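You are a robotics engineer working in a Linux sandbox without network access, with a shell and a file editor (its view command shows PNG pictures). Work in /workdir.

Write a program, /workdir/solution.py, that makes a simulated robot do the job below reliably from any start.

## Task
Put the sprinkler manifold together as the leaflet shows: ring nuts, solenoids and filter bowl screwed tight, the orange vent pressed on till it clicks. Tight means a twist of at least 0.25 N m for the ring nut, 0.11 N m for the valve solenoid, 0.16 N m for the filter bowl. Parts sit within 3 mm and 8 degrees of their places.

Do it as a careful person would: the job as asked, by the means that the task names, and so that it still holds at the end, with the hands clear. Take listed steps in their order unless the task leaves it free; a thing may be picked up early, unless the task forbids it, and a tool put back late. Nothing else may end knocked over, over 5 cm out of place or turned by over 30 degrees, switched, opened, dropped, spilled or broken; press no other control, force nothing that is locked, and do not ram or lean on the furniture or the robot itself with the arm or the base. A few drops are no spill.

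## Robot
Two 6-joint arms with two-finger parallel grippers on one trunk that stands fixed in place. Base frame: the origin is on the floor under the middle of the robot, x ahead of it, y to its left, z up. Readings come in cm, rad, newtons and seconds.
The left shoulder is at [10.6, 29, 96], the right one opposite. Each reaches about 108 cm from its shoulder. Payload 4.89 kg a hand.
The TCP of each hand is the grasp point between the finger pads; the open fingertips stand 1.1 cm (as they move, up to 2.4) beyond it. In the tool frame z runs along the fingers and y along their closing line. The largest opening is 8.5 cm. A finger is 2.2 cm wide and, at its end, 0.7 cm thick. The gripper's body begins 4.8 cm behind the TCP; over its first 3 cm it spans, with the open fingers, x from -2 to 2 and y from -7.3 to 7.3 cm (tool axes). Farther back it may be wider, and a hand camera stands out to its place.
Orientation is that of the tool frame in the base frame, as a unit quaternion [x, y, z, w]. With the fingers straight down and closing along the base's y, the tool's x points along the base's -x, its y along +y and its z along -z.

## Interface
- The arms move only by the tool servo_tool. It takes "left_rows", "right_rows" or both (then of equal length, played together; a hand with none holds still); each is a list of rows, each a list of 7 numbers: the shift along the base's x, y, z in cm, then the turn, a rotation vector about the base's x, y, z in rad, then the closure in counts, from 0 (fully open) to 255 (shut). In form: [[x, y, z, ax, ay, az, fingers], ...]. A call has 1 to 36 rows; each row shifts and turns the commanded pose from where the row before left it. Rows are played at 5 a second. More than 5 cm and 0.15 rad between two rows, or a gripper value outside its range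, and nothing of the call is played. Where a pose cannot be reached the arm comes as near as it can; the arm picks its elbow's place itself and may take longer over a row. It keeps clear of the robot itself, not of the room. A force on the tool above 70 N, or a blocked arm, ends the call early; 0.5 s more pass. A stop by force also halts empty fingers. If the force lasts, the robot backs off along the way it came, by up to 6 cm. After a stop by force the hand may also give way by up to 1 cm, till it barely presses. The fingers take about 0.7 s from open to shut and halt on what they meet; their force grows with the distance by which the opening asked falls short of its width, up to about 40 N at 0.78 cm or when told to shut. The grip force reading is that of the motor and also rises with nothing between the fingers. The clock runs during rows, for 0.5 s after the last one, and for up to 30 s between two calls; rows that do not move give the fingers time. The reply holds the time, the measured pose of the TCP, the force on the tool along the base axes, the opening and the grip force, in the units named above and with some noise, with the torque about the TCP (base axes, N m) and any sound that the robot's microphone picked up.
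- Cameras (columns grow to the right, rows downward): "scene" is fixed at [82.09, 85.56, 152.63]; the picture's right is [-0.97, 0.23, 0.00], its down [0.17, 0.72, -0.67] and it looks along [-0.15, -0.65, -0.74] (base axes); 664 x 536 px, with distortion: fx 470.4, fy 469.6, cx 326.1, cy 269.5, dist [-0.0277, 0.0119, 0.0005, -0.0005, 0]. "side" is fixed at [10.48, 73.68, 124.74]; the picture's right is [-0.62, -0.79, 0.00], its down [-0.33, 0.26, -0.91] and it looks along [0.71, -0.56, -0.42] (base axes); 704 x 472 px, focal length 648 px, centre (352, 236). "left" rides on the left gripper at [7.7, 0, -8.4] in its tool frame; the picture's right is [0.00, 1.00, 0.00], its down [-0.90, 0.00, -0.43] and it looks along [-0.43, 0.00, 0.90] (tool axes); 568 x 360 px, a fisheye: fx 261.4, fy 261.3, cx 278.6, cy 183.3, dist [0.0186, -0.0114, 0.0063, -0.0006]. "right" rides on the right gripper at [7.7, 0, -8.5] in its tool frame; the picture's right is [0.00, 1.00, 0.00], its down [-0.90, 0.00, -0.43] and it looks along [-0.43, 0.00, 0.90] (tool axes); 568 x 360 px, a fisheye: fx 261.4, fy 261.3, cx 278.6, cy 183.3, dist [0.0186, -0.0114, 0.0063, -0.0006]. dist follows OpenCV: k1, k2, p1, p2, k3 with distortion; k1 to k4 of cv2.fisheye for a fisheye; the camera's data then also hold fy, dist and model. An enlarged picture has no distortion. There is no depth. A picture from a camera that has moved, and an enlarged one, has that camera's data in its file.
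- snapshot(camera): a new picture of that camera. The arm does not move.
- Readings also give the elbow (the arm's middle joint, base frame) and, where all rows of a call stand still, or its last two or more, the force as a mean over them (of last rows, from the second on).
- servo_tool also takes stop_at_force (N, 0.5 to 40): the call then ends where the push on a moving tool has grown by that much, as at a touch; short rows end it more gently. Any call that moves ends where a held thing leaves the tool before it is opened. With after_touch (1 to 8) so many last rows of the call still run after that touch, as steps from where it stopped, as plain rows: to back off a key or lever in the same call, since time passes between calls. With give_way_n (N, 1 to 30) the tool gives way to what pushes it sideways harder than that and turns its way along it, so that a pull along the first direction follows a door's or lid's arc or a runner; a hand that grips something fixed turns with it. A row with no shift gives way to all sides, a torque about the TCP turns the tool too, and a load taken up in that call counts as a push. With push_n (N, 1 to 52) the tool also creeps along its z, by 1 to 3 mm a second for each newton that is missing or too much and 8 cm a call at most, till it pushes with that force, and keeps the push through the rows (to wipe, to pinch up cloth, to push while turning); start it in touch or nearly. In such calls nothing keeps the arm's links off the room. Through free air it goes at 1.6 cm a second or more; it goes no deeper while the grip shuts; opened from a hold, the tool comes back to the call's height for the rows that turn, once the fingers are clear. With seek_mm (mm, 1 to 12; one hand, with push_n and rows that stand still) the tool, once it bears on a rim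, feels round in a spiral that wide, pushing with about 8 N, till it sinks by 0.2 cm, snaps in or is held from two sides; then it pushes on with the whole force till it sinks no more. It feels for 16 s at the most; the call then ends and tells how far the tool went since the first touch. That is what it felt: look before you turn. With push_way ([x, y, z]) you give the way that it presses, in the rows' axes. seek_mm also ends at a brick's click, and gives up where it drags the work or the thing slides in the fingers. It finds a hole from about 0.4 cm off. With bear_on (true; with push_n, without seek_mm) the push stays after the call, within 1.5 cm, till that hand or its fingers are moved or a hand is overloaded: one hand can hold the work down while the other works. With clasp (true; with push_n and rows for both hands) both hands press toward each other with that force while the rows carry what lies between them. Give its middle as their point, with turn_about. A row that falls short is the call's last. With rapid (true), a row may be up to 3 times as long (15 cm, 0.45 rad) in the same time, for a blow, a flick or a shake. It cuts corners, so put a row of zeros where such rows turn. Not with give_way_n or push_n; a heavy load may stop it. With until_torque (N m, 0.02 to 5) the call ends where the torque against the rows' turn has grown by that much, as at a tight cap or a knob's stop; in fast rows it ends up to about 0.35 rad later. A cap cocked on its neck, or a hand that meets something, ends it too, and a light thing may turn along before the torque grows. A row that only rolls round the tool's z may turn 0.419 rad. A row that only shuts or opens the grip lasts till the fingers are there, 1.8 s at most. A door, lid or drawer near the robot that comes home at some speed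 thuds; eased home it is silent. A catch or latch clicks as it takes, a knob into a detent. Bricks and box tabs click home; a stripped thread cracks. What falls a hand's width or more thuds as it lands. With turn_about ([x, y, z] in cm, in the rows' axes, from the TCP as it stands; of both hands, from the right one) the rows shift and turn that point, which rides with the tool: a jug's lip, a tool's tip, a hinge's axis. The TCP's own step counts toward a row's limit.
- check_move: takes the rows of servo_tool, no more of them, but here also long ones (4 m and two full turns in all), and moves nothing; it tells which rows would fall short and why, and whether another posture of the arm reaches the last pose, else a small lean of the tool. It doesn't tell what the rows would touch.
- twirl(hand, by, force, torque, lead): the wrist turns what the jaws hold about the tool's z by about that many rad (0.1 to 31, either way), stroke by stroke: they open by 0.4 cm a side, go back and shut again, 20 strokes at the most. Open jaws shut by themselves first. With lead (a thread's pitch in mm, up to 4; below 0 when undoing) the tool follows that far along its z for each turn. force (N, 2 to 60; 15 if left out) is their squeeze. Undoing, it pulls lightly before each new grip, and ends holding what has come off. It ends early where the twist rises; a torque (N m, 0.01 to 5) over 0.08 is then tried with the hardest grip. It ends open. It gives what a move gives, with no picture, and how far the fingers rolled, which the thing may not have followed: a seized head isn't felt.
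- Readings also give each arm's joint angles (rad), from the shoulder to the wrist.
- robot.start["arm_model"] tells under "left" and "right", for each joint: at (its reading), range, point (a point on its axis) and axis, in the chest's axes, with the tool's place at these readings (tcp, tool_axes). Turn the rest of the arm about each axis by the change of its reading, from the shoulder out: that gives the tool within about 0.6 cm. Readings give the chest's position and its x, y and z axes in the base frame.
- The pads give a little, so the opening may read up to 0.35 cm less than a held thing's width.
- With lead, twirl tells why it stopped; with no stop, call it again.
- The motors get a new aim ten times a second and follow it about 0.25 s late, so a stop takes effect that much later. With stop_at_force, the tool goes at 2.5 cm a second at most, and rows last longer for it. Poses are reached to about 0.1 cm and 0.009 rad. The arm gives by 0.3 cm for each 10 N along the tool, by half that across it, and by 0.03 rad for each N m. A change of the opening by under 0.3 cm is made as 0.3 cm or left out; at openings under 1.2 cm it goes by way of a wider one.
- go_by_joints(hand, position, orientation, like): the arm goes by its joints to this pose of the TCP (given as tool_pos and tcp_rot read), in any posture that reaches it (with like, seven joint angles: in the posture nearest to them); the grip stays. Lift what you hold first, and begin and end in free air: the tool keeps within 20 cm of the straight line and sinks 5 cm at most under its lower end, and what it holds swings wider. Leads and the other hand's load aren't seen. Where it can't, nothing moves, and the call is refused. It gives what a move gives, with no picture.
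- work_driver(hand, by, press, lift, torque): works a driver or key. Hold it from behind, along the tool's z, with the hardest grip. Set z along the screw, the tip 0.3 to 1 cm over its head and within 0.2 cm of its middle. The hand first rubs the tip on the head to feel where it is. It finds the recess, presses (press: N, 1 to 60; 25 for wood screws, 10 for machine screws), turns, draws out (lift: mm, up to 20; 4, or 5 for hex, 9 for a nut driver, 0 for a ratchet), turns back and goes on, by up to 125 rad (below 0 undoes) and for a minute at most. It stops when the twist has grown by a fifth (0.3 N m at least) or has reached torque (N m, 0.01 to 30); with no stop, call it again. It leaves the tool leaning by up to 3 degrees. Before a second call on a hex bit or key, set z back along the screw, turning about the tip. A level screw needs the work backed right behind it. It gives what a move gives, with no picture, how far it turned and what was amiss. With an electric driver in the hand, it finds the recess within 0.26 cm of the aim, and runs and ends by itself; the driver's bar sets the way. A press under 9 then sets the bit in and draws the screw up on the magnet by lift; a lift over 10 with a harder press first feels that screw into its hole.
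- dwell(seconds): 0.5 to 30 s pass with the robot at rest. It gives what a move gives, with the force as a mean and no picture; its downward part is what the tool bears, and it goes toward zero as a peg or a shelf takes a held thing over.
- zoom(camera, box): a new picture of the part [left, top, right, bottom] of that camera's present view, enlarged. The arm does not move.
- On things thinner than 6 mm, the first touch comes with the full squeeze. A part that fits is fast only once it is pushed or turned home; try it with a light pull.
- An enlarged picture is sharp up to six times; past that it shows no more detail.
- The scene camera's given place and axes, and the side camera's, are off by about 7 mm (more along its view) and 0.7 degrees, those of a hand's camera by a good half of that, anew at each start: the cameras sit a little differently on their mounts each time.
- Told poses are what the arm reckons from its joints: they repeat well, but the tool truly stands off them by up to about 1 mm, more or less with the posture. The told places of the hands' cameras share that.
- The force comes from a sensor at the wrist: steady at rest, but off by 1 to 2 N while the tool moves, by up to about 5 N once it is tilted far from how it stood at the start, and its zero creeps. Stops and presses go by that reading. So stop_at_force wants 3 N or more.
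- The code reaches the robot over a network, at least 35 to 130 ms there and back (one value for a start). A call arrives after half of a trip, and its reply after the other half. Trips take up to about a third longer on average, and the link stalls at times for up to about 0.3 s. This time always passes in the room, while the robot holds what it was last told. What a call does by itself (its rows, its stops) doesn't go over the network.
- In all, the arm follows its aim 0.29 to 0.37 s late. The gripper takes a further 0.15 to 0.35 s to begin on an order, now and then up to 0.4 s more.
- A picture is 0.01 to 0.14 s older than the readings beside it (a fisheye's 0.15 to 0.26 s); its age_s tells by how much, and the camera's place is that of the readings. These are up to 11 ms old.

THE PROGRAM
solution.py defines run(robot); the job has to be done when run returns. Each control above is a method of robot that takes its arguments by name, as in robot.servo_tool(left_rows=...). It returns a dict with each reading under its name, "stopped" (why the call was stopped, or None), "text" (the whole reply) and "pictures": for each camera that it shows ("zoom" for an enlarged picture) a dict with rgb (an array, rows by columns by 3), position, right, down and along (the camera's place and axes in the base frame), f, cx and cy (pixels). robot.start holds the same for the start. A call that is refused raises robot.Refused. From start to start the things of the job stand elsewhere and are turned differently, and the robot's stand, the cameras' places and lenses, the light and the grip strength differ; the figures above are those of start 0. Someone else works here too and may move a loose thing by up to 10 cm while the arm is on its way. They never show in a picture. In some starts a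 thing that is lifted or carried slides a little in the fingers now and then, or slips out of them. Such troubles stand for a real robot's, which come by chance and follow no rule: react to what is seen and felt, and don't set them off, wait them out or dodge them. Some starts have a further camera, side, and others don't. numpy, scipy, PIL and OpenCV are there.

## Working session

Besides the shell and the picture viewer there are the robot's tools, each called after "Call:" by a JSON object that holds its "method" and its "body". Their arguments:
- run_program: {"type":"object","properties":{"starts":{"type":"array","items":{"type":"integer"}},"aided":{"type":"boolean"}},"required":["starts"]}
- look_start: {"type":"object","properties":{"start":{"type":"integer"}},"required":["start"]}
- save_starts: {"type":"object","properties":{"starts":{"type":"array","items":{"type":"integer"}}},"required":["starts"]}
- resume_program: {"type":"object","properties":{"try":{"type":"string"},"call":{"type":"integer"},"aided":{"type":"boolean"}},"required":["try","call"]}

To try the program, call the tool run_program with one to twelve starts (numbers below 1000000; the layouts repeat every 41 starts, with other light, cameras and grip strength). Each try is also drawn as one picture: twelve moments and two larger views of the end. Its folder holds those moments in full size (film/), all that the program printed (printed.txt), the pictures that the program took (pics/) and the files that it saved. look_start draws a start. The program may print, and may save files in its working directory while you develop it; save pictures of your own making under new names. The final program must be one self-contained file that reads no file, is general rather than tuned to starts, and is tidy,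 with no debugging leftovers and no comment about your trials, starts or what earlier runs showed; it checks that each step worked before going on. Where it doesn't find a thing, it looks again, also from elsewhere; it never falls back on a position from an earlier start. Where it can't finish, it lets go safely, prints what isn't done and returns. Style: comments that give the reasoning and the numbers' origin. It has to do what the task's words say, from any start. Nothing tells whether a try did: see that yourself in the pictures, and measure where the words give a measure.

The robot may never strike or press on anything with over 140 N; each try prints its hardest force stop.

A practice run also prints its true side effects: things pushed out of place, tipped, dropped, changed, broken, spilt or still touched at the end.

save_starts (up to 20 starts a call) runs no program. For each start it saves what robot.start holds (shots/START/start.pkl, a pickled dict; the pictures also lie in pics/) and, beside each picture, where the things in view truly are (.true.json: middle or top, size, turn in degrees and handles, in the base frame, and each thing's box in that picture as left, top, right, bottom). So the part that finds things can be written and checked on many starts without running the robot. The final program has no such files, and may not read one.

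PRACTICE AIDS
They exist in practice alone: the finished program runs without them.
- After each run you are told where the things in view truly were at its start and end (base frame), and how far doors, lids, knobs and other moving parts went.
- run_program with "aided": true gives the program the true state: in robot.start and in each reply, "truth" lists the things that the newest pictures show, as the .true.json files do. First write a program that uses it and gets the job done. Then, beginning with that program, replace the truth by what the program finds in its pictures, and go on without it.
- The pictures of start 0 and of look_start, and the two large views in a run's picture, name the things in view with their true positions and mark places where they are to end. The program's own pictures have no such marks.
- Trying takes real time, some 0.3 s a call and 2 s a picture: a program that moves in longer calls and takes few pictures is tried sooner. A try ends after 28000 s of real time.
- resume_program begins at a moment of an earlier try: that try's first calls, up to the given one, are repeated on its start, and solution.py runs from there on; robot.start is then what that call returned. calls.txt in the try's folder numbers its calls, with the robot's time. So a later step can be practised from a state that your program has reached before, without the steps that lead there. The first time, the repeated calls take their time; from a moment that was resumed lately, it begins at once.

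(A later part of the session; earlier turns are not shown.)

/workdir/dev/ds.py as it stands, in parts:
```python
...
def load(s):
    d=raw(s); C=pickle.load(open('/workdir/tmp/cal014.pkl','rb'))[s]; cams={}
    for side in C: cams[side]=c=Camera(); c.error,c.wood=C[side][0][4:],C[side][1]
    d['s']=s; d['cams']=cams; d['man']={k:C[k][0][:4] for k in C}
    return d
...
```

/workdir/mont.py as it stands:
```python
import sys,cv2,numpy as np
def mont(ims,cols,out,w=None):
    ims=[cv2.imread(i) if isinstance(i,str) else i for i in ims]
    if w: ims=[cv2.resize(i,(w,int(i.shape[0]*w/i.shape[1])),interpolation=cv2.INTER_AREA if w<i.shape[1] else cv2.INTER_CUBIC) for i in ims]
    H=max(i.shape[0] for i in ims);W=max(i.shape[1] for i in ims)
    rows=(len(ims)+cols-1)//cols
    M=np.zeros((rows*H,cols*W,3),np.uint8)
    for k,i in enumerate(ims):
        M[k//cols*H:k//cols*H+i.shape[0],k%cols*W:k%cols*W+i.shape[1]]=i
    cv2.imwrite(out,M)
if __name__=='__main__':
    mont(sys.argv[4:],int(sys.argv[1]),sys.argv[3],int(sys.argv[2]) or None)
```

```bash
cd /workdir; cat src/d_arm.py; cat dev/h_rec.py
```

```text
# ---------------------------------------------------------------- the arms

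FINGERS_DOWN = np.diag([-1.0, 1.0, -1.0])   # with the camera on the robot's side
JOINTS = [0, 1, 3, 4, 5, 6]                 # the third of the seven readings is no joint


def hand_axes(yaw, pitch):
    """Fingers down, turned by `yaw`; a pitch below 0 swings them away from the camera's side."""
    return spin(yaw) @ FINGERS_DOWN @ turn(np.multiply.outer(pitch, [0, 1.0, 0]))


class Arm:
    """One arm with its gripper and camera. The right one is the left one's mirror image."""

    def __init__(self, robot, side, bench):
        self.robot, self.side, self.bench = robot, side, bench
        self.reply, self.camera = robot.start, Camera()
        self.lens = robot.start["pictures"][side]
        self.closure, self.load = 0, None   # `load` is the held part, in the tool frame
        self.aim = self.at, self.axes

        model = robot.start["arm_model"][side]
        points, axes, self.limits = (np.array(model[key])[JOINTS] for key in ("point", "axis", "range"))
        chest = np.array(robot.start["chest axes"])
        self.base = robot.start["chest position"] + points[0] @ chest
        self.own_axes = chest.T * [1, np.sign(points[0, 1]), 1]
        self.upper, self.fore = np.linalg.norm(np.cross(np.diff(points[1:4], axis=0), axes[1]), axis=1)
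        self.offset = abs((points[5] - points[0]) @ axes[1])
        self.link = abs((points[5] - points[4]) @ axes[4])
        self.hand = abs((model["tcp"] - points[4]) @ axes[5])

    def reading(self, name):
        return np.array(self.reply[f"{self.side}_{name}"], float)

    @property
    def at(self):
        return self.reading("tool_pos")

    @property
    def axes(self):
        return Rotation.from_quat(self.reading("tcp_rot")).as_matrix()

    @property
    def gap(self):
        return float(self.reading("finger_gap"))

    @property
    def joints(self):
        return self.reading("joint angles")[JOINTS]

    # ---- kinematics, in the posture with the elbow up

    def solve(self, at, axes):
        """Joint angles for poses of the TCP; NaN where one is out of reach or near a joint's end."""
        x, z = axes[..., 0] @ self.own_axes, axes[..., 2] @ self.own_axes
        wrist = (at - self.base) @ self.own_axes - self.hand * z
        with np.errstate(invalid="ignore"):
            heading = (np.arctan2(wrist[..., 1], wrist[..., 0])
                       + np.arcsin(self.offset / np.hypot(wrist[..., 0], wrist[..., 1]).clip(self.offset)))
            out, across = np.moveaxis(spin(heading), -1, 0)[:2]
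            link = unit(np.cross(z, across))
            end = wrist - self.link * link
            ahead, high = dot(end, out), end[..., 2]
            elbow = np.arccos((ahead ** 2 + high ** 2 - self.upper ** 2 - self.fore ** 2)
                              / (2 * self.upper * self.fore))
            shoulder = np.arctan2(ahead, high) - np.arctan2(self.fore * np.sin(elbow),
                                                            self.upper + self.fore * np.cos(elbow))
            joints = np.stack([-heading, shoulder, elbow, shoulder + elbow + np.arctan2(link[..., 2], dot(link, out)),
                               np.pi / 2 + np.arcsin(dot(z, across)),
                               np.arctan2(dot(np.cross(link, x), z), -dot(link, x))], -1)
        good = ((joints > self.limits[:, 0] + 0.07) & (joints < self.limits[:, 1] - 0.07)).all(-1)
        good &= np.abs(dot(z, across)) < 0.88   # beyond, two wrist axes line up and whip round
        return np.where(good[..., None], joints, np.nan)

    def forward(self, joints):
        """The TCP's place and axes, and the middles of the bulky wrist joints."""
        out, across = np.moveaxis(spin(-joints[..., 0]), -1, 0)[:2]
        shoulder, elbow, pitch, swing, roll = np.moveaxis(joints[..., None], -2, 0)[1:]
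        slope = shoulder + elbow
        end = (self.upper * (np.sin(shoulder) * out + np.cos(shoulder) * UP)
               + self.fore * (np.sin(slope) * out + np.cos(slope) * UP))
        link = np.cos(slope - pitch) * out - np.sin(slope - pitch) * UP
        z = np.sin(swing) * np.cross(across, link) - np.cos(swing) * across
        x = np.sin(roll) * np.cross(z, link) - np.cos(roll) * link
        wrist = end - self.offset * across + self.link * link
        points = np.stack([wrist + self.hand * z, end, wrist - self.link * link, wrist], -2)
        points = points @ self.own_axes.T + self.base
        x, z = x @ self.own_axes.T, z @ self.own_axes.T
        return points[..., 0, :], np.stack([x, np.cross(z, x), z], -1), points[..., 1:, :]

    def wrist_is_clear(self, joints):
        """Whether balls of 7 cm round the wrist joints stay off the bench and its things."""
        shell = np.r_[[-7 * UP], 5 * circle(6) - 5 * UP]
        points = self.forward(joints)[2][..., None, :] + shell
        return self.bench.headroom(points, self.bench.wide).min(-1) > 0

    def strain(self, at, axes):
        """A cost for poses: none in easy ones, more toward full stretch, endless in impossible ones."""
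        joints = self.solve(at, axes)
        good = ~np.isnan(joints[:, 0])
        if good.any():
            good[good] = self.wrist_is_clear(joints[good])
        return np.where(good, 2 * np.maximum(0, 0.45 - joints[:, 2]), np.inf)

    # ---- moving

    def call(self, control, **arguments):
        self.reply = getattr(self.robot, control)(**arguments)
        self.aim = self.at, self.axes
        return self.reply["stopped"]

    def play(self, places, axes, still=0, **options):
        """Goes through these poses; returns why it was stopped, if it was."""
        places, axes = np.r_[[self.aim[0]], places], np.r_[[self.aim[1]], axes]
        rows = np.r_[np.c_[np.diff(places, axis=0), turn_between(axes[:-1], axes[1:])], np.zeros((still, 6))]
        rows = [row + [self.closure] for row in rows.tolist()]
        for first in range(0, len(rows), 36):
            stopped = self.call("servo_tool", **{f"{self.side}_rows": rows[first:first + 36]}, **options)
            if stopped:
                return stopped
        # Rows add to the commanded pose, round which the arm settles within about 1 mm. Going
        # on from the readings alone would add that scatter to the next move.
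        miss, twist = self.at - places[-1], turn_between(axes[-1], self.axes)
        if np.linalg.norm(miss) < 0.25 and np.linalg.norm(twist) < 0.02:
            self.aim = places[-1] + 0.3 * miss, turn(0.3 * twist) @ axes[-1]
        return None

    def glide(self, at, axes=None, step=3.0, still=0, **options):
        """Moves the TCP along a straight line."""
        start, start_axes = self.aim
        twist = np.zeros(3) if axes is None else turn_between(start_axes, axes)
        count = int(max(np.linalg.norm(at - start) / step, np.linalg.norm(twist) / 0.12)) + 1
        shares = np.arange(1, count + 1)[:, None] / count
        return self.play(start + shares * (at - start), turn(shares * twist) @ start_axes, still, **options)

    def swing(self, start, goal):
        """Poses along a straight way in joint angles, within the limits of 5 cm and 0.15 rad a row."""
        for count in itertools.count(max(1, int(np.abs(goal - start).max() / 0.15))):
            joints = np.linspace(start, goal, count + 1)
            at, axes, _ = self.forward(joints)
            if (np.linalg.norm(np.diff(at, axis=0), axis=1).max() < 4.3
                    and np.linalg.norm(turn_between(axes[:-1], axes[1:]), axis=1).max() < 0.135):
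                return joints, at, axes

    def raised(self, at, axes, height):
        """A place at least this high over `at`, drawn toward the shoulder as far as reach demands."""
        inward = unit((self.base - at) * [1, 1, 0])
        places = np.r_[at[:2], max(at[2], height)] + np.arange(0, 30, 0.5)[:, None] * inward
        joints = self.solve(places, np.broadcast_to(axes, (len(places), 3, 3)))
        first = np.argmax(~np.isnan(joints[:, 0]))
        return places[first], joints[first]

    def travel(self, at, axes, still=0):
        """Goes up, across and down to a pose, no higher than need be: a part that slips falls less."""
        outline = hand_points(round(self.gap, 1))
        if self.load:
            outline = np.r_[outline, self.load.skin[::9]]
        for height in np.arange(min(self.at[2], at[2]), 118, 1.5):
            (leave, start), (arrive, goal) = self.raised(*self.aim, height), self.raised(at, axes, height)
            start = self.joints if np.isnan(start[0]) else start
            if np.isnan(goal[0]):
                continue
            joints, places, turns = self.swing(start, goal)
            if (self.bench.headroom(carried(outline, places, turns), self.bench.wide).min() > 1.5
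                    and self.wrist_is_clear(joints).all()):
                break
        else:
            raise Setback("no free way for the arm")
        if height > self.aim[0][2] + 0.3:
            self.expect_free(self.glide(leave))
        # The model is a few mm off the readings; both ends are bent onto the poses that are meant.
        shares = np.linspace(0, 1, len(places))[:, None]
        places = places + (1 - shares) * (self.aim[0] - places[0]) + shares * (arrive - places[-1])
        turns = turn((1 - shares) * turn_between(turns[0], self.aim[1])) @ turns
        there = np.linalg.norm(arrive - at) < 0.01
        self.expect_free(self.play(places[1:], turns[1:], still * there))
        if not there:
            self.expect_free(self.glide(at, axes, 1.5, still))

    def expect_free(self, stopped):
        if self.load and self.gap < 0.3:
            self.load = None
            raise Setback("the part slipped out of the fingers")
        if stopped:
            raise Setback(f"the {self.side} arm was stopped: {stopped}")

    def grip(self, gap):
        """Sets the opening; 0 squeezes with full force."""
        self.closure = int(np.clip(255 * (1 - gap / WIDEST), 0, 255))
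        self.glide(self.aim[0], still=1)

    def park(self):
        """Waits high up before its own shoulder, out of the other arm's way and sight."""
        place = self.base + self.own_axes @ [46, 2, 12]
        if np.linalg.norm(self.at - place) > 2:
            self.travel(place, FINGERS_DOWN)

    # ---- looking

    def zoom(self, box):
        picture = self.robot.zoom(camera=self.side, box=[int(round(edge)) for edge in box])["pictures"]["zoom"]
        return View(picture, self.camera, self.gap)

    def look(self, point, radius):
        """An enlarged picture of a ball round `point`. The lens maps angles evenly to pixels."""
        local = (point - self.at - self.axes @ CAMERA_AT) @ self.axes @ CAMERA_AXES
        focal, size = self.lens["f"], np.array(self.lens["rgb"].shape[1::-1])
        centre = unit(local[:2]) * angle_between(local, UP) * focal + [self.lens["cx"], self.lens["cy"]]
        half = min(focal * np.arctan(radius / np.linalg.norm(local)), 160)
        centre = centre.clip(half, size - half)
        return self.zoom(np.r_[centre - half, centre + half])

    def viewpoints(self, point, distance, yaws, pitches, aside=0.0, above=0.2):
        """Poses that show `point` so many rad off the picture's middle, and their cost."""
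        axes = hand_axes(yaws, pitches)
        sight = CAMERA_AXES @ unit([np.tan(aside), -np.tan(above), 1])
        at = point - dot(axes, (CAMERA_AT + np.multiply.outer(distance, sight))[..., None, :])
        room = self.bench.headroom(carried(hand_points(WIDEST), at, axes), self.bench.wide)
        return at, axes, self.strain(at, axes) + np.where(room > 1.5, 0, np.inf)

    def visit(self, at, axes, point, radius):
        # A picture is up to 0.26 s old and the arm 0.37 s late, hence the rows that stand still.
        self.travel(at, axes, still=3)
        return self.look(point, radius)

    def heading(self, point):
        return np.arctan2(*(point - self.base)[1::-1])

    def look_closely(self, point, radius, turned=0.0):
        """Three pictures, about 35 degrees apart, from a hand turned by about `turned`."""
        self.grip(WIDEST)
        turns, pitches = np.array(list(itertools.product(np.arange(-2.4, 2.5, 0.4), (0, -0.2, -0.4, -0.6, -0.8)))).T
        for distance in (22, 27, 33):
            sets = [self.viewpoints(point, distance, self.heading(point) + turns, pitches, *offsets)
                    for offsets in ((-0.3, 0.0), (0.3, 0.0), (0.0, 0.42))]
            costs = sum(cost for _, _, cost in sets) + np.abs(turns - turned) - 2 * pitches
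            best = costs.argmin()
            if np.isfinite(costs[best]):
                return [self.visit(at[best], axes[best], point, radius) for at, axes, _ in sets]
        raise Setback("no place to look from")

    def look_round(self, point, radius):
        """Up to six pictures with the hand turned and tilted in ways as different as reach allows."""
        turns, pitches, distances = np.array(list(itertools.product(
            np.arange(-2.1, 2.2, 0.35), (0.3, 0, -0.3, -0.6, -0.8), (24, 30)))).T
        at, axes, costs = self.viewpoints(point, distances, self.heading(point) + turns, pitches)
        at, axes, turns = (values[np.isfinite(costs)] for values in (at, axes, turns))
        chosen = [np.abs(turns).argmin()]
        while len(chosen) < min(6, len(at)):
            apart = [np.linalg.norm(axes - axes[i], axis=1) @ [1, 1, 2.5] for i in chosen]
            chosen.append(np.min(apart, 0).argmax())
        return [self.visit(at[i], axes[i], point, radius) for i in sorted(chosen, key=lambda i: turns[i])]

    def survey(self, shift=0.0):
        """Wide pictures of this arm's half of the bench, from 40 cm above it."""
        self.grip(WIDEST)
        places = {"left": [(84, 62), (72, 48), (82, 34), (72, 18)], "right": [(80, -26), (70, -12), (72, 4)]}
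        views = []
        for x, y in places[self.side]:
            at = self.raised(np.array([x - abs(shift), y + shift, 0]), FINGERS_DOWN, self.bench.level + 31)[0]
            self.travel(at, FINGERS_DOWN, still=3)
            views.append(self.zoom([self.lens["cx"] - 160, 0, self.lens["cx"] + 160, 320]))
        if self.camera.wood is None:
            self.camera.wood = self.bench.commonest_tone(views)
        return views
import sys,pickle,time,traceback
np.set_printoptions(precision=2,suppress=True,linewidth=200)
def run(robot):
    sys.stdout=open('log.txt','w',buffering=1); rec={'truth':robot.start['truth'],'start':{k:v for k,v in robot.start.items() if k!='pictures'}}
    pack=lambda vs:[(dict(rgb=v.rgb,f=v.focal,cx=v.centre[0]+.5,cy=v.centre[1]+.5,position=v.told_at,along=v.told_axes[:,2],right=v.told_axes[:,0]),v.gap) for v in vs]
    try:
        B=Bench(); L,Rr=Arm(robot,'left',B),Arm(robot,'right',B); A={'left':L,'right':Rr}
        for a in (L,Rr): print(a.solve(a.at,a.axes)-a.joints,a.forward(a.joints)[0]-a.at)
        Rr.park(); sl=L.survey(); L.park(); sr=Rr.survey(); Rr.park(); rec['survey']={'left':pack(sl),'right':pack(sr)}
        m=robot.start['truth'][0]; print('find',B.find_manifold(sl+sr),B.origin,np.degrees(B.yaw),m['centre'],m['yaw'])
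        B.origin=np.r_[m['centre'][:2],74]; B.yaw=np.radians(m['yaw']); B.find_leaflet(sl+sr); [B.hide_leaflet(v) for v in sl+sr]; B.map_fixtures(sl+sr)
        K={k.name.split()[-1]:k for k in LEAFLET_ORDER}
        T=[t for t in robot.start['truth'] if t['name'].split()[-1] in K]
        B.loose=[Part(K[t['name'].split()[-1]],np.array(t['centre']),UP) for t in T]; B.update()
        rec['cal']={}; rec['parts']=[]
        for a in (L,Rr):
            rec['cal'][a.side]=pack(a.look_round(B.origin+3*UP,14)); print('cal',a.reply['time'])
            for t,p in zip(T,B.loose):
                if (p.middle[1]>20)==(a is L):
                    try: rec['parts'].append((t,a.side,pack(a.look_closely(p.middle+[.3,-.3,0],np.hypot(p.kind.radius,p.kind.height/2)+2))))
                    except Setback as e: print(t,e)
            a.park()
    except Exception: traceback.print_exc(file=sys.stdout)
    pickle.dump(rec,open('log.pkl','wb'))
```

```bash
cd /workdir; cat dev/t_wide.py; cat dev/ds.py; cat dev/mock.py; cat dev/lib.py; cat dev/t_survey.py
```

```text
from ds import *
def one(s):
    d=load(s); B,vs=bench(d); random=np.random.default_rng(0); T=[t for t in d['truth'] if t['name'] in NAME]; out=[]; t0=time.time()
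    for kind in LEAFLET_ORDER:
        for near in B.likely_places(kind,vs):
            showing=[v for v in vs if v.clear[v.pick(v.project(near))]]
            if not showing: continue
            p=search_colours(kind,showing,near,ALL_WAYS,1.2,0.45,B.unrest,random)[0]; c0=colour_quality(p,showing)
            p,e=fit_part(p,showing); c=colour_quality(p,showing)
            err=min(np.linalg.norm(p.middle-t['centre']) for t in T if NAME[t['name']] is kind)
            other=min((np.linalg.norm(p.middle-t['centre']),t['name']) for t in T)
            out.append((s,kind.name,err,c0,c,e,len(showing),p.middle,other,B.open[B.cell(p.middle)]))
    miss=[(s,t['name'],t['centre']) for t in T if not any(o[1]==NAME[t['name']].name and np.linalg.norm(o[7]-t['centre'])<1.2 for o in out)]
    return out,miss,time.time()-t0
if __name__=='__main__':
    R=Pool(2).map(one,STARTS); O=sum([r[0] for r in R],[]); print('missed',sum([r[1] for r in R],[]),R[0][2]); pickle.dump(O,open('../tmp/wide.pkl','wb'))
    for k in LEAFLET_ORDER:
        g=np.array([o[2:6] for o in O if o[1]==k.name and o[2]<1.2]); print(k.name,'true: err',np.percentile(g[:,0],[50,100]),'c',np.percentile(g[:,2],[0,10,50]),'e',np.percentile(g[:,3],[0,10,50]),'c+e',np.percentile(g[:,2]+g[:,3],[0,10,50]))
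        f=sorted([o for o in O if o[1]==k.name and o[2]>=1.2],key=lambda o:-o[4]-o[5]); print('    false',len(f),*[f"s{o[0]} c{o[4]:.2f} e{o[5]:.2f} n{o[6]} {o[8][1][-5:] if o[8][0]<3 else o[7][:2].round()};" for o in f[:5]])
from lib import *
import os
from multiprocessing import Pool
STARTS=[0,1,3,4,7,8,11,15,18,22,24,26]
def raw(s): return pickle.load(open(f'/workdir/runs/014_start{s}/log.pkl','rb'))
def calib(s):
    d=raw(s); m=d['truth'][0]; out={}
    for side in('left','right'):
        cam=Camera(); cam.wood=Bench().commonest_tone([View(p,cam,g) for p,g in d['survey'][side]])
        vs=[View(p,cam,g) for p,g in d['cal'][side]]
        x,q=fit_edges(MANIFOLD_BODY,lambda x,v:(x[:3],spin(x[3]),x[4:]),np.r_[m['centre'][:2],74,np.radians(m['yaw']),np.zeros(6)],[1,1,.5,.1,.4,.4,.4,.007,.007,.007],vs,(1,.7,.5,.3,.2,.12,.1),0.4)
        out[side]=(x,cam.wood,q,len(vs),x[:3]-[*m['centre'][:2],74],np.degrees(x[3])-m['yaw'])
    return out
def load(s):
    d=raw(s); C=pickle.load(open('/workdir/tmp/cal014.pkl','rb'))[s]; cams={}
    for side in C: cams[side]=c=Camera(); c.error,c.wood=C[side][0][4:],C[side][1]
    d['s']=s; d['cams']=cams; d['man']={k:C[k][0][:4] for k in C}
    return d
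def bench(d):
    B=Bench(); x=d['man']['left']; B.origin,B.yaw=x[:3],x[3]; B.level=x[2]; vs=sum([views(d,k,d['survey'][k]) for k in('left','right')],[])
    f=f"/workdir/tmp/leaf{d['s']}.pkl"
    if os.path.exists(f): B.leaflet=pickle.load(open(f,'rb'))
    else: B.find_leaflet(vs); pickle.dump(B.leaflet,open(f,'wb'))
    [B.hide_leaflet(v) for v in vs]; B.map_fixtures(vs); B.update(); return B,vs
def views(d,side,packed): return [View(p,d['cams'][side],g) for p,g in packed]
if __name__=='__main__':
    R=dict(zip(STARTS,Pool(2).map(calib,STARTS))); pickle.dump(R,open('/workdir/tmp/cal014.pkl','wb'))
    for s,o in R.items(): print(s,*[f"| {v[4]} {v[5]:.1f} q{v[2]:.2f} n{v[3]} {(v[0][4:]*[10,10,10,1e3,1e3,1e3]).round().astype(int)}" for v in o.values()])
# kinematic stand-in for the robot: no physics, grey pictures
import pickle,numpy as np
from scipy.spatial.transform import Rotation as Ro
class Refused(Exception): pass
class Mock:
    Refused=Refused
    def __init__(s,st,G):
        s.start=st; s.G=G; s.r={k:v for k,v in st.items() if k not in('pictures',)}; s.calls=0; s.pics=0
        s.arms={k:G['Arm'](s,k,G['Bench']()) for k in('left','right')}
    def servo_tool(s,**k):
        s.calls+=1
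        for side in('left','right'):
            rows=k.get(side+'_rows')
            if not rows: continue
            assert len(rows)<=36
            at=np.array(s.r[side+'_tool_pos']); R=Ro.from_quat(s.r[side+'_tcp_rot'])
            for r in rows:
                assert np.linalg.norm(r[:3])<=5 and np.linalg.norm(r[3:6])<=0.15001,r
                at=at+r[:3]; R=Ro.from_rotvec(r[3:6])*R
                j=s.arms[side].solve(at,R.as_matrix())
                if np.isnan(j[0]): print('   mock: unreachable row',side,at)
                else: s.r[side+'_joint angles']=np.insert(j,2,0)
            s.r[side+'_tool_pos']=at; s.r[side+'_tcp_rot']=R.as_quat(); s.r[side+'_finger_gap']=8.52*(1-rows[-1][6]/255); s.r['time']+=0.2*len(rows)+0.6
        s.r['stopped']=None; s.r['text']=''
        return dict(s.r)
    def zoom(s,camera,box):
        s.pics+=1
        at=np.array(s.r[camera+'_tool_pos']); R=Ro.from_quat(s.r[camera+'_tcp_rot']).as_matrix(); A=R@s.G['CAMERA_AXES']
        assert box[0]>=0 and box[1]>=0 and box[2]<=568 and box[3]<=360,box
        return {'pictures':{'zoom':dict(rgb=np.full((568,568,3),(180,150,110),np.uint8),f=400,cx=284,cy=284,position=at+R@s.G['CAMERA_AT'],along=A[:,2],right=A[:,0])}}
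import glob,sys,pickle,time
sys.path.insert(0,'/workdir')
from mont import mont
exec(''.join(open(f).read() for f in sorted(glob.glob('/workdir/src/[a-z]_*.py'))))
np.set_printoptions(precision=2,suppress=True,linewidth=200)
NAME={'valve diaphragm':DIAPHRAGM,'bonnet spring':SPRING,'valve bonnet':BONNET,'ring nut':NUT,'valve solenoid':SOLENOID,'filter screen':SCREEN,'filter bowl':BOWL,'air vent':VENT}
def draw(view,things,gamma=0.7):
    im=(255*(view.rgb[...,::-1]/255.)**gamma).astype(np.uint8).copy()
    im[~view.clear]=im[~view.clear]//2+np.uint8([60,0,0])
    for t in things:
        sol,o,F=([t.kind.solid],t.middle,frame(t.axis)) if isinstance(t,Part) else t
        eye=(view.place()[0]-o)@F; P=np.vstack([s.edges(eye,0.15)[0] for s in sol])
        rays=P[:,None]+unit(eye-P)[:,None]*SIGHT_STEPS[:,None]
        P=P[np.all([s.distance(rays).min(1)>-0.045 for s in sol],0)]
        for u in view.project(P@F.T+o).clip(-1e4,1e4): cv2.circle(im,tuple(np.round(u*16).astype(int)),12,(255,0,255),-1,cv2.LINE_AA,4)
    return im
from lib import *
def load(s,run):
    d=pickle.load(open(f'../runs/{run}_start{s}/log.pkl','rb')); cams={k:Camera() for k in('left','right')}; V={}
    for side,cam in cams.items():
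        V[side]=views=[View(p,cam,g) for p,g in d['survey'][side]]
        cam.wood=Bench().commonest_tone(views)
    return d,cams,V
def mapim(B):
    h=np.uint8(np.clip((B.heights-72)*25,0,255)); im=cv2.applyColorMap(h,cv2.COLORMAP_TURBO); m=B.open>7; im[m]=im[m]//2+127
    return im[::-1,::-1].copy()
if __name__=='__main__':
    ims=[]
    for s in (0,4,7,8,11,18,24,26):
        d,cams,V=load(s,'013'); B=Bench(); vs=V['left']+V['right']; t=time.time(); q=B.find_manifold(vs); m=d['truth'][0]; t1=time.time()
        B.find_leaflet(vs); [B.hide_leaflet(v) for v in vs]; B.map_fixtures(vs); t2=time.time(); P=B.find_parts(vs,np.random.default_rng(0)); B.loose=[p for _,p in P]; B.update()
        print(s,round(q,2),B.origin[:2]-m['centre'][:2],(np.degrees(B.yaw)-m['yaw']+180)%360-180,np.diff([t,t1,t2,time.time()]))
        T=[t for t in d['truth'] if t['name'] in NAME]
        o=[]
        for q,p in P:
            e=[np.linalg.norm(p.middle-t['centre']) for t in T if NAME[t['name']] is p.kind]; e=min(e+[99])
            o.append(f'{p.kind.name.split()[-1][:3]}{q:.2f}'+(f'!({p.middle[0]:.0f},{p.middle[1]:.0f})' if e>1.5 else ''))
        for t in T:
            if min([np.linalg.norm(p.middle-t['centre']) for q,p in P if NAME[t['name']] is p.kind]+[99])>1.5: o.append(f"MISS {t['name']}{t['centre']}")
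        print('   ',*o)
        ims.append(mapim(B))
    mont(ims,3,'../tmp/m.png',600)
```

View /workdir/start0/pics/000_scene.png

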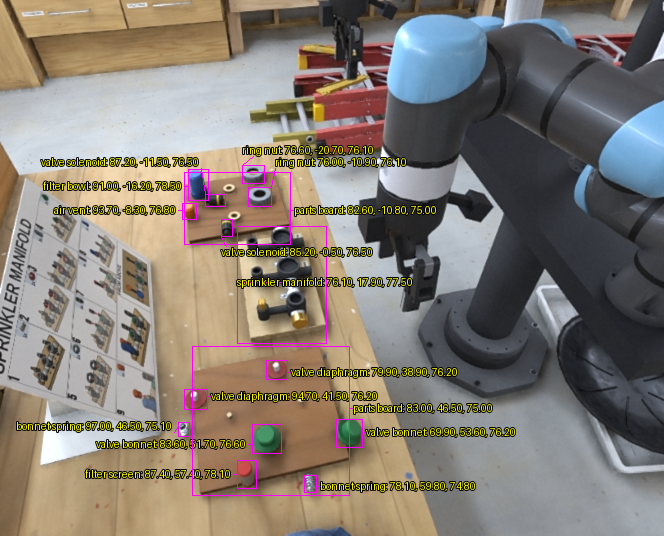

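```bash
cd /workdir; ls dev; grep -n -B3 -A12 "twirl" dev/x4lib.py | head -80; grep -n "twirl\|until_torque\|seek_mm" dev/*.py | cut -c1-260 | head -30
```

```text
build.sh
calib.py
data.py
ds.py
fitman.py
fitman2.py
fitman3.py
fitparts.py
geo.py
h_rec.py
handfit.py
lib.py
mock.py
resume.py
t_col.py
t_dims.py
t_kin.py
t_man.py
t_mock.py
t_parts.py
t_plan.py
t_profile.py
t_show.py
t_survey.py
t_wcol.py
t_wide.py
truths.py
x1.py
x2.py
x3.py
x4.py
x4lib.py
x5.py
x6.py
xlib.py
dev/x4.py:21:        L.call('twirl',hand='left',by=6.0,force=15,torque=0.3,lead=2); x.say(L,'twirl'); x.truth(L,A)
dev/x5.py:8:    L.call('servo_tool',left_rows=[[0]*6+[255]]*5,push_n=10,seek_mm=3); x.say(L,'seek'); x.truth(L,A,2)
dev/x5.py:9:    L.call('twirl',hand='left',by=25.0,force=15,torque=0.15,lead=2); x.say(L,'twirl'); x.truth(L,A,2); L.look(A+[0,0,6],5)
dev/x5.py:15:    L.call('servo_tool',left_rows=[[0]*6+[255]]*5,push_n=6,seek_mm=3); x.say(L,'seek'); x.truth(L,A,2)
dev/x5.py:24:    L.call('servo_tool',left_rows=[[0]*6+[255]]*5,push_n=10,seek_mm=3); x.say(L,'seek'); x.truth(L,A,2)
dev/x5.py:25:    L.call('twirl',hand='left',by=25.0,force=15,torque=0.21,lead=3); x.say(L,'twirl'); x.truth(L,A,2); L.look(A+[0,0,6],5)
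```

```bash
cd /workdir; for r in 010 011 012; do f=$(ls runs/${r}_start0/log.txt runs/${r}_start0/printed.txt 2>/dev/null | head -1); echo == $f; grep -i -n "twirl\|roll\|seek\|tw " $f | cut -c1-220 | head -14; done; python3 - <<'E'
import pickle,numpy as np
st=pickle.load(open('/workdir/shots/0/start.pkl','rb'))
print(st['arm_model']['left']['range'])
E
```

```text
== runs/010_start0/log.txt
26:seek t 61.0 [80.28 17.76 84.21] F [-3.3  0.5 -0.3] M [0.0, -0.25, 0.01] gap 2.61 gf 39.9 | stopped in row 5 (left hand): it sank and bears again, or is | ['the left tool went since the first touch: [-0.07, -0.02, -0.3
29:twirl t 114.6 [80.3  17.74 83.9 ] F [ 0.  -0.2 -0.2] M [0.03, 0.0, 0.0] gap 3.87 gf 0.0 | the twist at the wrist rose to the torque asked for | ['fingers rolled: 12.357', 'strokes: 6']
41:seek t 154.8 [73.69 26.99 85.13] F [-0.8 -4.7  5.7] M [-0.19, 0.06, 0.01] gap 2.16 gf 40.0 | None | ['the left tool went since the first touch: [-0.18, 0.03, -0.08]']
66:seek t 217.5 [73.63 26.91 85.93] F [-6.5  0.8  0.7] M [0.08, 0.04, -0.02] gap 3.69 gf 39.7 | stopped in row 5 (left hand): it sank and bears again, or is | ['the left tool went since the first touch: [-0.28, -0.02, 0.
70:twirl t 280.9 [73.72 26.92 85.43] F [ 0.1 -0.7 -0.1] M [0.1, 0.02, 0.01] gap 5.43 gf 0.0 | the twist at the wrist rose to the torque asked for | ['fingers rolled: 12.409', 'strokes: 7']
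== runs/011_start0/log.txt
== runs/012_start0/log.txt
[[-2.96706, 2.96706], [-1.65806, 1.95477], [0.0, 0.0], [0.03491, 2.86234], [-1.15192, 4.76475], [-2.96706, 2.96706], [-3.05433, 3.05433]]
```

```bash
cd /workdir; cat dev/x5.py | cut -c1-240; cat dev/x6.py | cut -c1-240; sed -n 20,72p runs/010_start0/log.txt | cut -c1-250; cat runs/012_start0/log.txt | cut -c1-170 | head -40
```

```text
def run(robot):
    x=X(robot); L,Rr=x.L,x.R; M=ori(0)
    A=x.W(0,4.2,0)
    T=standup(x,Rr,[85.2,-0.5,76.5],np.radians(-95),4.8,2.7,2.6,0.75,0.5,[67,2]); go(Rr,[60,-25,100],M)
    c=[t for t in T if 'solen' in t['name']][0]['centre']
    pick(x,L,c,74+2.4,2.6,np.pi/2); x.truth(L,L.pos,2); M=ori(np.pi/2)
    lower(x,L,A+[0,0,4.8+2.4+tip(2.6)],M); x.truth(L,A,2); L.look(A+[0,0,6],5)
    L.call('servo_tool',left_rows=[[0]*6+[255]]*5,push_n=10,seek_mm=3); x.say(L,'seek'); x.truth(L,A,2)
    L.call('twirl',hand='left',by=25.0,force=15,torque=0.15,lead=2); x.say(L,'twirl'); x.truth(L,A,2); L.look(A+[0,0,6],5)
    go(L,L.pos+[0,0,6])
    # screen
    A=x.W(-9,-2.4,0); M=ori(0)
    pick(x,L,[87.4,57.4],75.2+3.8,2.2,0); x.truth(L,L.pos,2)
    lower(x,L,A+[0,0,4.8+3.8+tip(2.2)],M); x.truth(L,A,2)
    L.call('servo_tool',left_rows=[[0]*6+[255]]*5,push_n=6,seek_mm=3); x.say(L,'seek'); x.truth(L,A,2)
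    release(x,L); x.truth(L,A,2); L.look(A+[0,0,6],5); go(L,[70,45,100])
    # bowl
    pick(x,Rr,[91,-16.2],75.2+4,3.74,0)
    lower(x,Rr,np.array([66,3,74+4+tip(3.74)]),M); release(x,Rr,2); T=x.truth(Rr,Rr.pos,3); go(Rr,[60,-25,100])
    c=[t for t in T if 'bowl' in t['name']][0]['centre']
    pick(x,L,c,74+4,3.74,0); go(L,L.pos+[0,0,2]); go(L,np.r_[A[:2],94])
    x.truth(L,L.pos,2)
    lower(x,L,A+[0,0,4.8+4+tip(3.74)],M); x.truth(L,A,2)
    L.call('servo_tool',left_rows=[[0]*6+[255]]*5,push_n=10,seek_mm=3); x.say(L,'seek'); x.truth(L,A,2)
    L.call('twirl',hand='left',by=25.0,force=15,torque=0.21,lead=3); x.say(L,'twirl'); x.truth(L,A,2); L.look(A+[0,0,6],5)
    go(L,L.pos+[0,0,6]); go(L,[70,45,100],M)
    # vent
    A=x.W(-9,4.2,0)
    Mv=ori(0.4,-0.3)
    pick(x,Rr,[93.7,-8.3],75.2+1.5,2.9,0.4,-0.3)
    lower(x,Rr,np.array([66,3,74+1.5])-Mv[:,2]*tip(2.9),Mv); release(x,Rr,2); T=x.truth(Rr,Rr.pos,3); go(Rr,[60,-25,100],M)
    c=[t for t in T if 'vent' in t['name']][0]['centre']
    pick(x,L,c,74+1.2,2.9,0); x.truth(L,L.pos,2)
    lower(x,L,A+[0,0,4.8+1.2+tip(2.9)],M); x.truth(L,A,2)
    for k in range(16):
        L.rows([[0,0,-0.2,0,0,0,255]]+[[0]*6+[255]]*2); x.say(L,'press')
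        if L.force[2]>35: break
    x.truth(L,A,2); release(x,L); x.truth(L,A,2); L.look(A+[0,0,6],5)
def curve(x,L,A,ztip,w,yaw,n):
    M=ori(yaw); p=A+[0,0,ztip+tip(w)]; L.g=cnt(w+1.2)
    go(L,np.r_[L.pos[:2],95]); go(L,np.r_[p[:2],95],M); go(L,p,M,step=2,tail=2)
    L.g=255; L.rows([[0]*6+[255]]*3); x.say(L,'gripped'); out=[]
    for k in range(n):
        L.rows([[0,0,0,0,0,-0.02 if k<10 else -0.05,255]]+[[0]*6+[255]]*3)
        out.append((round(float(rotvec(L.rot@M.T)[2]),3),L.last['left_moment'][2]))
        if 'heard' in L.last['text']: x.say(L,'HEARD'); break
    print(out); x.truth(L,A,2)
    release(x,L)
def run(robot):
    resumed(robot); x=X(robot,(76.0,17.95,-91)); L=x.L
    if L.gap>6:
        curve(x,L,x.W(0,-2.4,0),5.6,5.8,1.0,30)
        L.g=255; go(L,np.r_[L.pos[:2],95]); p=x.W(-14.8,3,0.6+2.4); go(L,np.r_[p[:2],95],ori(0)); go(L,p,step=2,tail=2)
        for k in range(14): L.rows([[0,-0.15,0,0,0,0,255]]+[[0]*6+[255]]*2); print(L.pos,L.force)
        x.truth(L,p)
    else:
        curve(x,L,x.W(0,4.2,0),7.2,2.6,1.5,30)
        curve(x,L,x.W(-9,-2.4,0),9,3.7,1.0,30)
    T sprinkler manifold [76.1, 17.9, 77.5] -91.0 0 {}
    T valve solenoid [67.2, 2.0, 89.6] -144.0 0 {}
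above; goal [80.3  17.83 83.57] t 50.9 [80.39 17.84 86.1 ] F [-0.3  0.  -0.6] M [0.01, -0.04, 0.0] gap 2.61 gf 40.5 | None | []
lowered dz=1.05 t 54.1 [80.37 17.81 84.62] F [-0.7 -0.9 -0.1] M [0.0, -0.01, 0.01] gap 2.61 gf 39.6 | stopped in row 13 (left hand): the force on the tool changed | []
    T sprinkler manifold [76.1, 17.9, 77.5] -91.0 0 {}
    T valve solenoid [80.4, 17.8, 82.2] -144.0 0 {}
seek t 61.0 [80.28 17.76 84.21] F [-3.3  0.5 -0.3] M [0.0, -0.25, 0.01] gap 2.61 gf 39.9 | stopped in row 5 (left hand): it sank and bears again, or is | ['the left tool went since the first touch: [-0.07, -0.02, -0.36]']
    T sprinkler manifold [76.1, 17.9, 77.5] -91.0 0 {}
    T valve solenoid [80.3, 17.8, 81.8] -144.0 0 {}
twirl t 114.6 [80.3  17.74 83.9 ] F [ 0.  -0.2 -0.2] M [0.03, 0.0, 0.0] gap 3.87 gf 0.0 | the twist at the wrist rose to the torque asked for | ['fingers rolled: 12.357', 'strokes: 6']
    T sprinkler manifold [76.1, 17.9, 77.5] -91.0 0 {}
    T valve solenoid [80.3, 17.8, 81.4] -134.0 0 {}
at t 124.1 [87.38 57.45 81.37] F [-0.1 -0.2  0.3] M [0.03, -0.01, 0.01] gap 4.23 gf 0.1 | None | []
gripped t 125.8 [87.41 57.46 81.39] F [-0.2  0.2  0.3] M [0.02, -0.05, 0.0] gap 2.16 gf 39.6 | None | []
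lifted t 128.1 [87.43 57.47 91.96] F [-0.3 -0.1 -1.1] M [0.02, -0.04, -0.01] gap 2.16 gf 39.8 | None | []
    T sprinkler manifold [76.1, 17.9, 77.5] -91.0 0 {}
    T filter screen [87.4, 57.5, 88.7] -55.0 1 {}
above; goal [73.86 26.94 84.98] t 133.2 [73.9  27.   87.47] F [ 0.   0.  -0.1] M [0.01, -0.01, 0.01] gap 2.16 gf 39.6 | None | []
lowered dz=0.22 t 137.3 [73.86 26.97 85.2 ] F [-0.1 -0.2  1. ] M [0.02, -0.05, 0.01] gap 2.16 gf 39.7 | stopped in row 18 (left hand): the force on the tool changed | []
    T sprinkler manifold [76.1, 17.9, 77.5] -91.0 0 {}
    T filter screen [73.9, 27.0, 81.9] -55.0 1 {}
seek t 154.8 [73.69 26.99 85.13] F [-0.8 -4.7  5.7] M [-0.19, 0.06, 0.01] gap 2.16 gf 40.0 | None | ['the left tool went since the first touch: [-0.18, 0.03, -0.08]']
    T sprinkler manifold [76.1, 17.9, 77.5] -91.0 0 {}
    T filter screen [73.8, 27.0, 81.9] -50.0 2 {}
opened t 156.8 [73.69 26.99 85.13] F [-0.1  0.1 -0.1] M [-0.01, -0.02, 0.0] gap 3.0 gf 0.0 | None | []
    T sprinkler manifold [76.1, 17.9, 77.5] -91.0 0 {}
    T filter screen [73.8, 27.0, 81.9] -52.0 0 {}
at t 168.3 [ 91.01 -16.18  81.45] F [ 0.3 -0.2 -0.1] M [0.05, 0.05, 0.01] gap 5.76 gf 0.1 | None | []
gripped t 170.7 [ 91.01 -16.18  81.47] F [0.  0.  0.3] M [0.05, 0.0, 0.01] gap 3.69 gf 39.3 | None | []
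lifted t 173.2 [ 91.06 -16.19  92.03] F [-0.1 -0.2 -0.1] M [0.04, -0.05, -0.04] gap 3.69 gf 39.5 | None | []
above; goal [66.    3.   80.27] t 178.4 [66.02  2.99 82.76] F [-0.1 -0.3  0.1] M [0.07, 0.0, -0.02] gap 3.69 gf 39.7 | None | []
lowered dz=-0.01 t 183.0 [66.03  3.   80.26] F [-0.1 -0.2  1. ] M [0.02, -0.05, -0.02] gap 3.69 gf 39.4 | stopped in row 19 (right hand): the force on the tool change | []
opened t 184.8 [66.03  3.   80.26] F [-0.2  0.   0.4] M [0.01, -0.05, -0.01] gap 5.76 gf 0.1 | None | []
    T sprinkler manifold [76.1, 17.9, 77.5] -91.0 0 {}
    T filter bowl [66.0, 2.9, 77.3] -89.0 0 {}
at t 197.5 [66.03  2.96 80.3 ] F [-0.1 -0.3  0.5] M [0.04, -0.02, 0.01] gap 5.79 gf 0.1 | None | []
gripped t 199.2 [66.03  2.95 80.31] F [-0.3 -0.4  0.6] M [0.12, -0.04, 0.01] gap 3.69 gf 39.7 | None | []
lifted t 201.5 [65.99  2.89 92.01] F [-0.3 -0.4 -0.7] M [0.07, -0.06, 0.0] gap 3.69 gf 39.7 | None | []
    T sprinkler manifold [76.1, 17.9, 77.5] -91.0 0 {}
    T filter screen [73.8, 27.0, 81.9] -52.0 0 {}
    T filter bowl [73.7, 27.0, 91.0] -89.0 0 {}
above; goal [73.86 26.94 85.07] t 208.3 [73.92 26.9  87.55] F [-0.4  0.  -0.2] M [0.0, -0.05, -0.01] gap 3.69 gf 40.2 | None | []
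lowered dz=0.87 t 211.4 [73.93 26.94 85.94] F [-0.6 -0.1 -0.6] M [0.07, -0.01, 0.01] gap 3.69 gf 39.7 | stopped in row 13 (left hand): the force on the tool changed | []
    T sprinkler manifold [76.1, 17.9, 77.5] -91.0 0 {}
    T filter screen [73.8, 27.0, 81.9] -52.0 0 {}
    T filter bowl [73.9, 27.0, 83.0] -89.0 0 {}
seek t 217.5 [73.63 26.91 85.93] F [-6.5  0.8  0.7] M [0.08, 0.04, -0.02] gap 3.69 gf 39.7 | stopped in row 5 (left hand): it sank and bears again, or is | ['the left tool went since the first touch: [-0.28, -0.02, 0.0]']
    T sprinkler manifold [75.9, 17.9, 77.5] -91.0 0 {}
    T filter screen [73.6, 27.0, 81.9] -51.0 0 {}
    T filter bowl [73.6, 27.0, 83.0] -90.0 0 {}
twirl t 280.9 [73.72 26.92 85.43] F [ 0.1 -0.7 -0.1] M [0.1, 0.02, 0.01] gap 5.43 gf 0.0 | the twist at the wrist rose to the torque asked for | ['fingers rolled: 12.409', 'strokes: 7']
    T sprinkler manifold [76.0, 17.9, 77.5] -91.0 0 {}
    T filter screen [73.7, 27.0, 81.9] -51.0 0 {}
gripped t 204.9 [73.61 18.06 81.52] F [ 1.1 -0.6  0.2] M [-0.14, -0.32, -0.06] gap 5.73 gf 39.7 | None | []
[(-0.01, -0.07), (-0.032, -0.12), (-0.053, 0.21), (-0.074, 0.25), (-0.093, 0.26), (-0.117, 0.43), (-0.129, 0.24), (-0.153, 0.19), (-0.173, 0.24), (-0.193, 0.33), (-0.24, 
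    T sprinkler manifold [74.7, 16.1, 77.5] -150.0 0 {}
    T valve diaphragm [73.6, 18.2, 80.1] 115.0 0 {}
    T bonnet spring [73.6, 18.2, 80.6] 158.0 0 {}
    T valve bonnet [73.5, 18.1, 80.9] -43.0 0 {}
    T ring nut [73.5, 18.1, 80.1] -48.0 0 {}
opened t 255.1 [73.7  18.08 81.52] F [-0.2 -0.4  0. ] M [0.07, -0.03, 0.0] gap 6.63 gf 0.2 | None | []
[79.24 32.52 77.05] [ 0.  -0.4  0.1]
[79.24 32.32 77.04] [-0.2 -0.3 -0.1]
[79.3  32.23 77.03] [-0.2 -0.2  0.1]
[79.27 32.05 77.03] [-0.3 -0.6 -0.1]
[79.25 31.95 77.04] [-0.3 -0.4  0.2]
[79.29 31.73 77.04] [-0.4 -0.3 -0.1]
[79.27 31.63 77.03] [ 0.  -0.2  0. ]
[79.21 31.43 77.04] [ 0.5 -0.1 -0.5]
[79.29 31.33 77.04] [-0.2 -0.2 -0.5]
[79.25 31.16 77.04] [ 0.1  0.  -0.3]
[79.23 31.05 77.03] [-0.2 -0.1  0.1]
[79.28 30.82 77.03] [-0.3  0.   0. ]
[79.27 30.73 77.04] [-0.4  0.   0. ]
[79.19 30.54 77.04] [-0.1  0.1 -0.2]
    T sprinkler manifold [74.7, 16.1, 77.5] -150.0 0 {}
```

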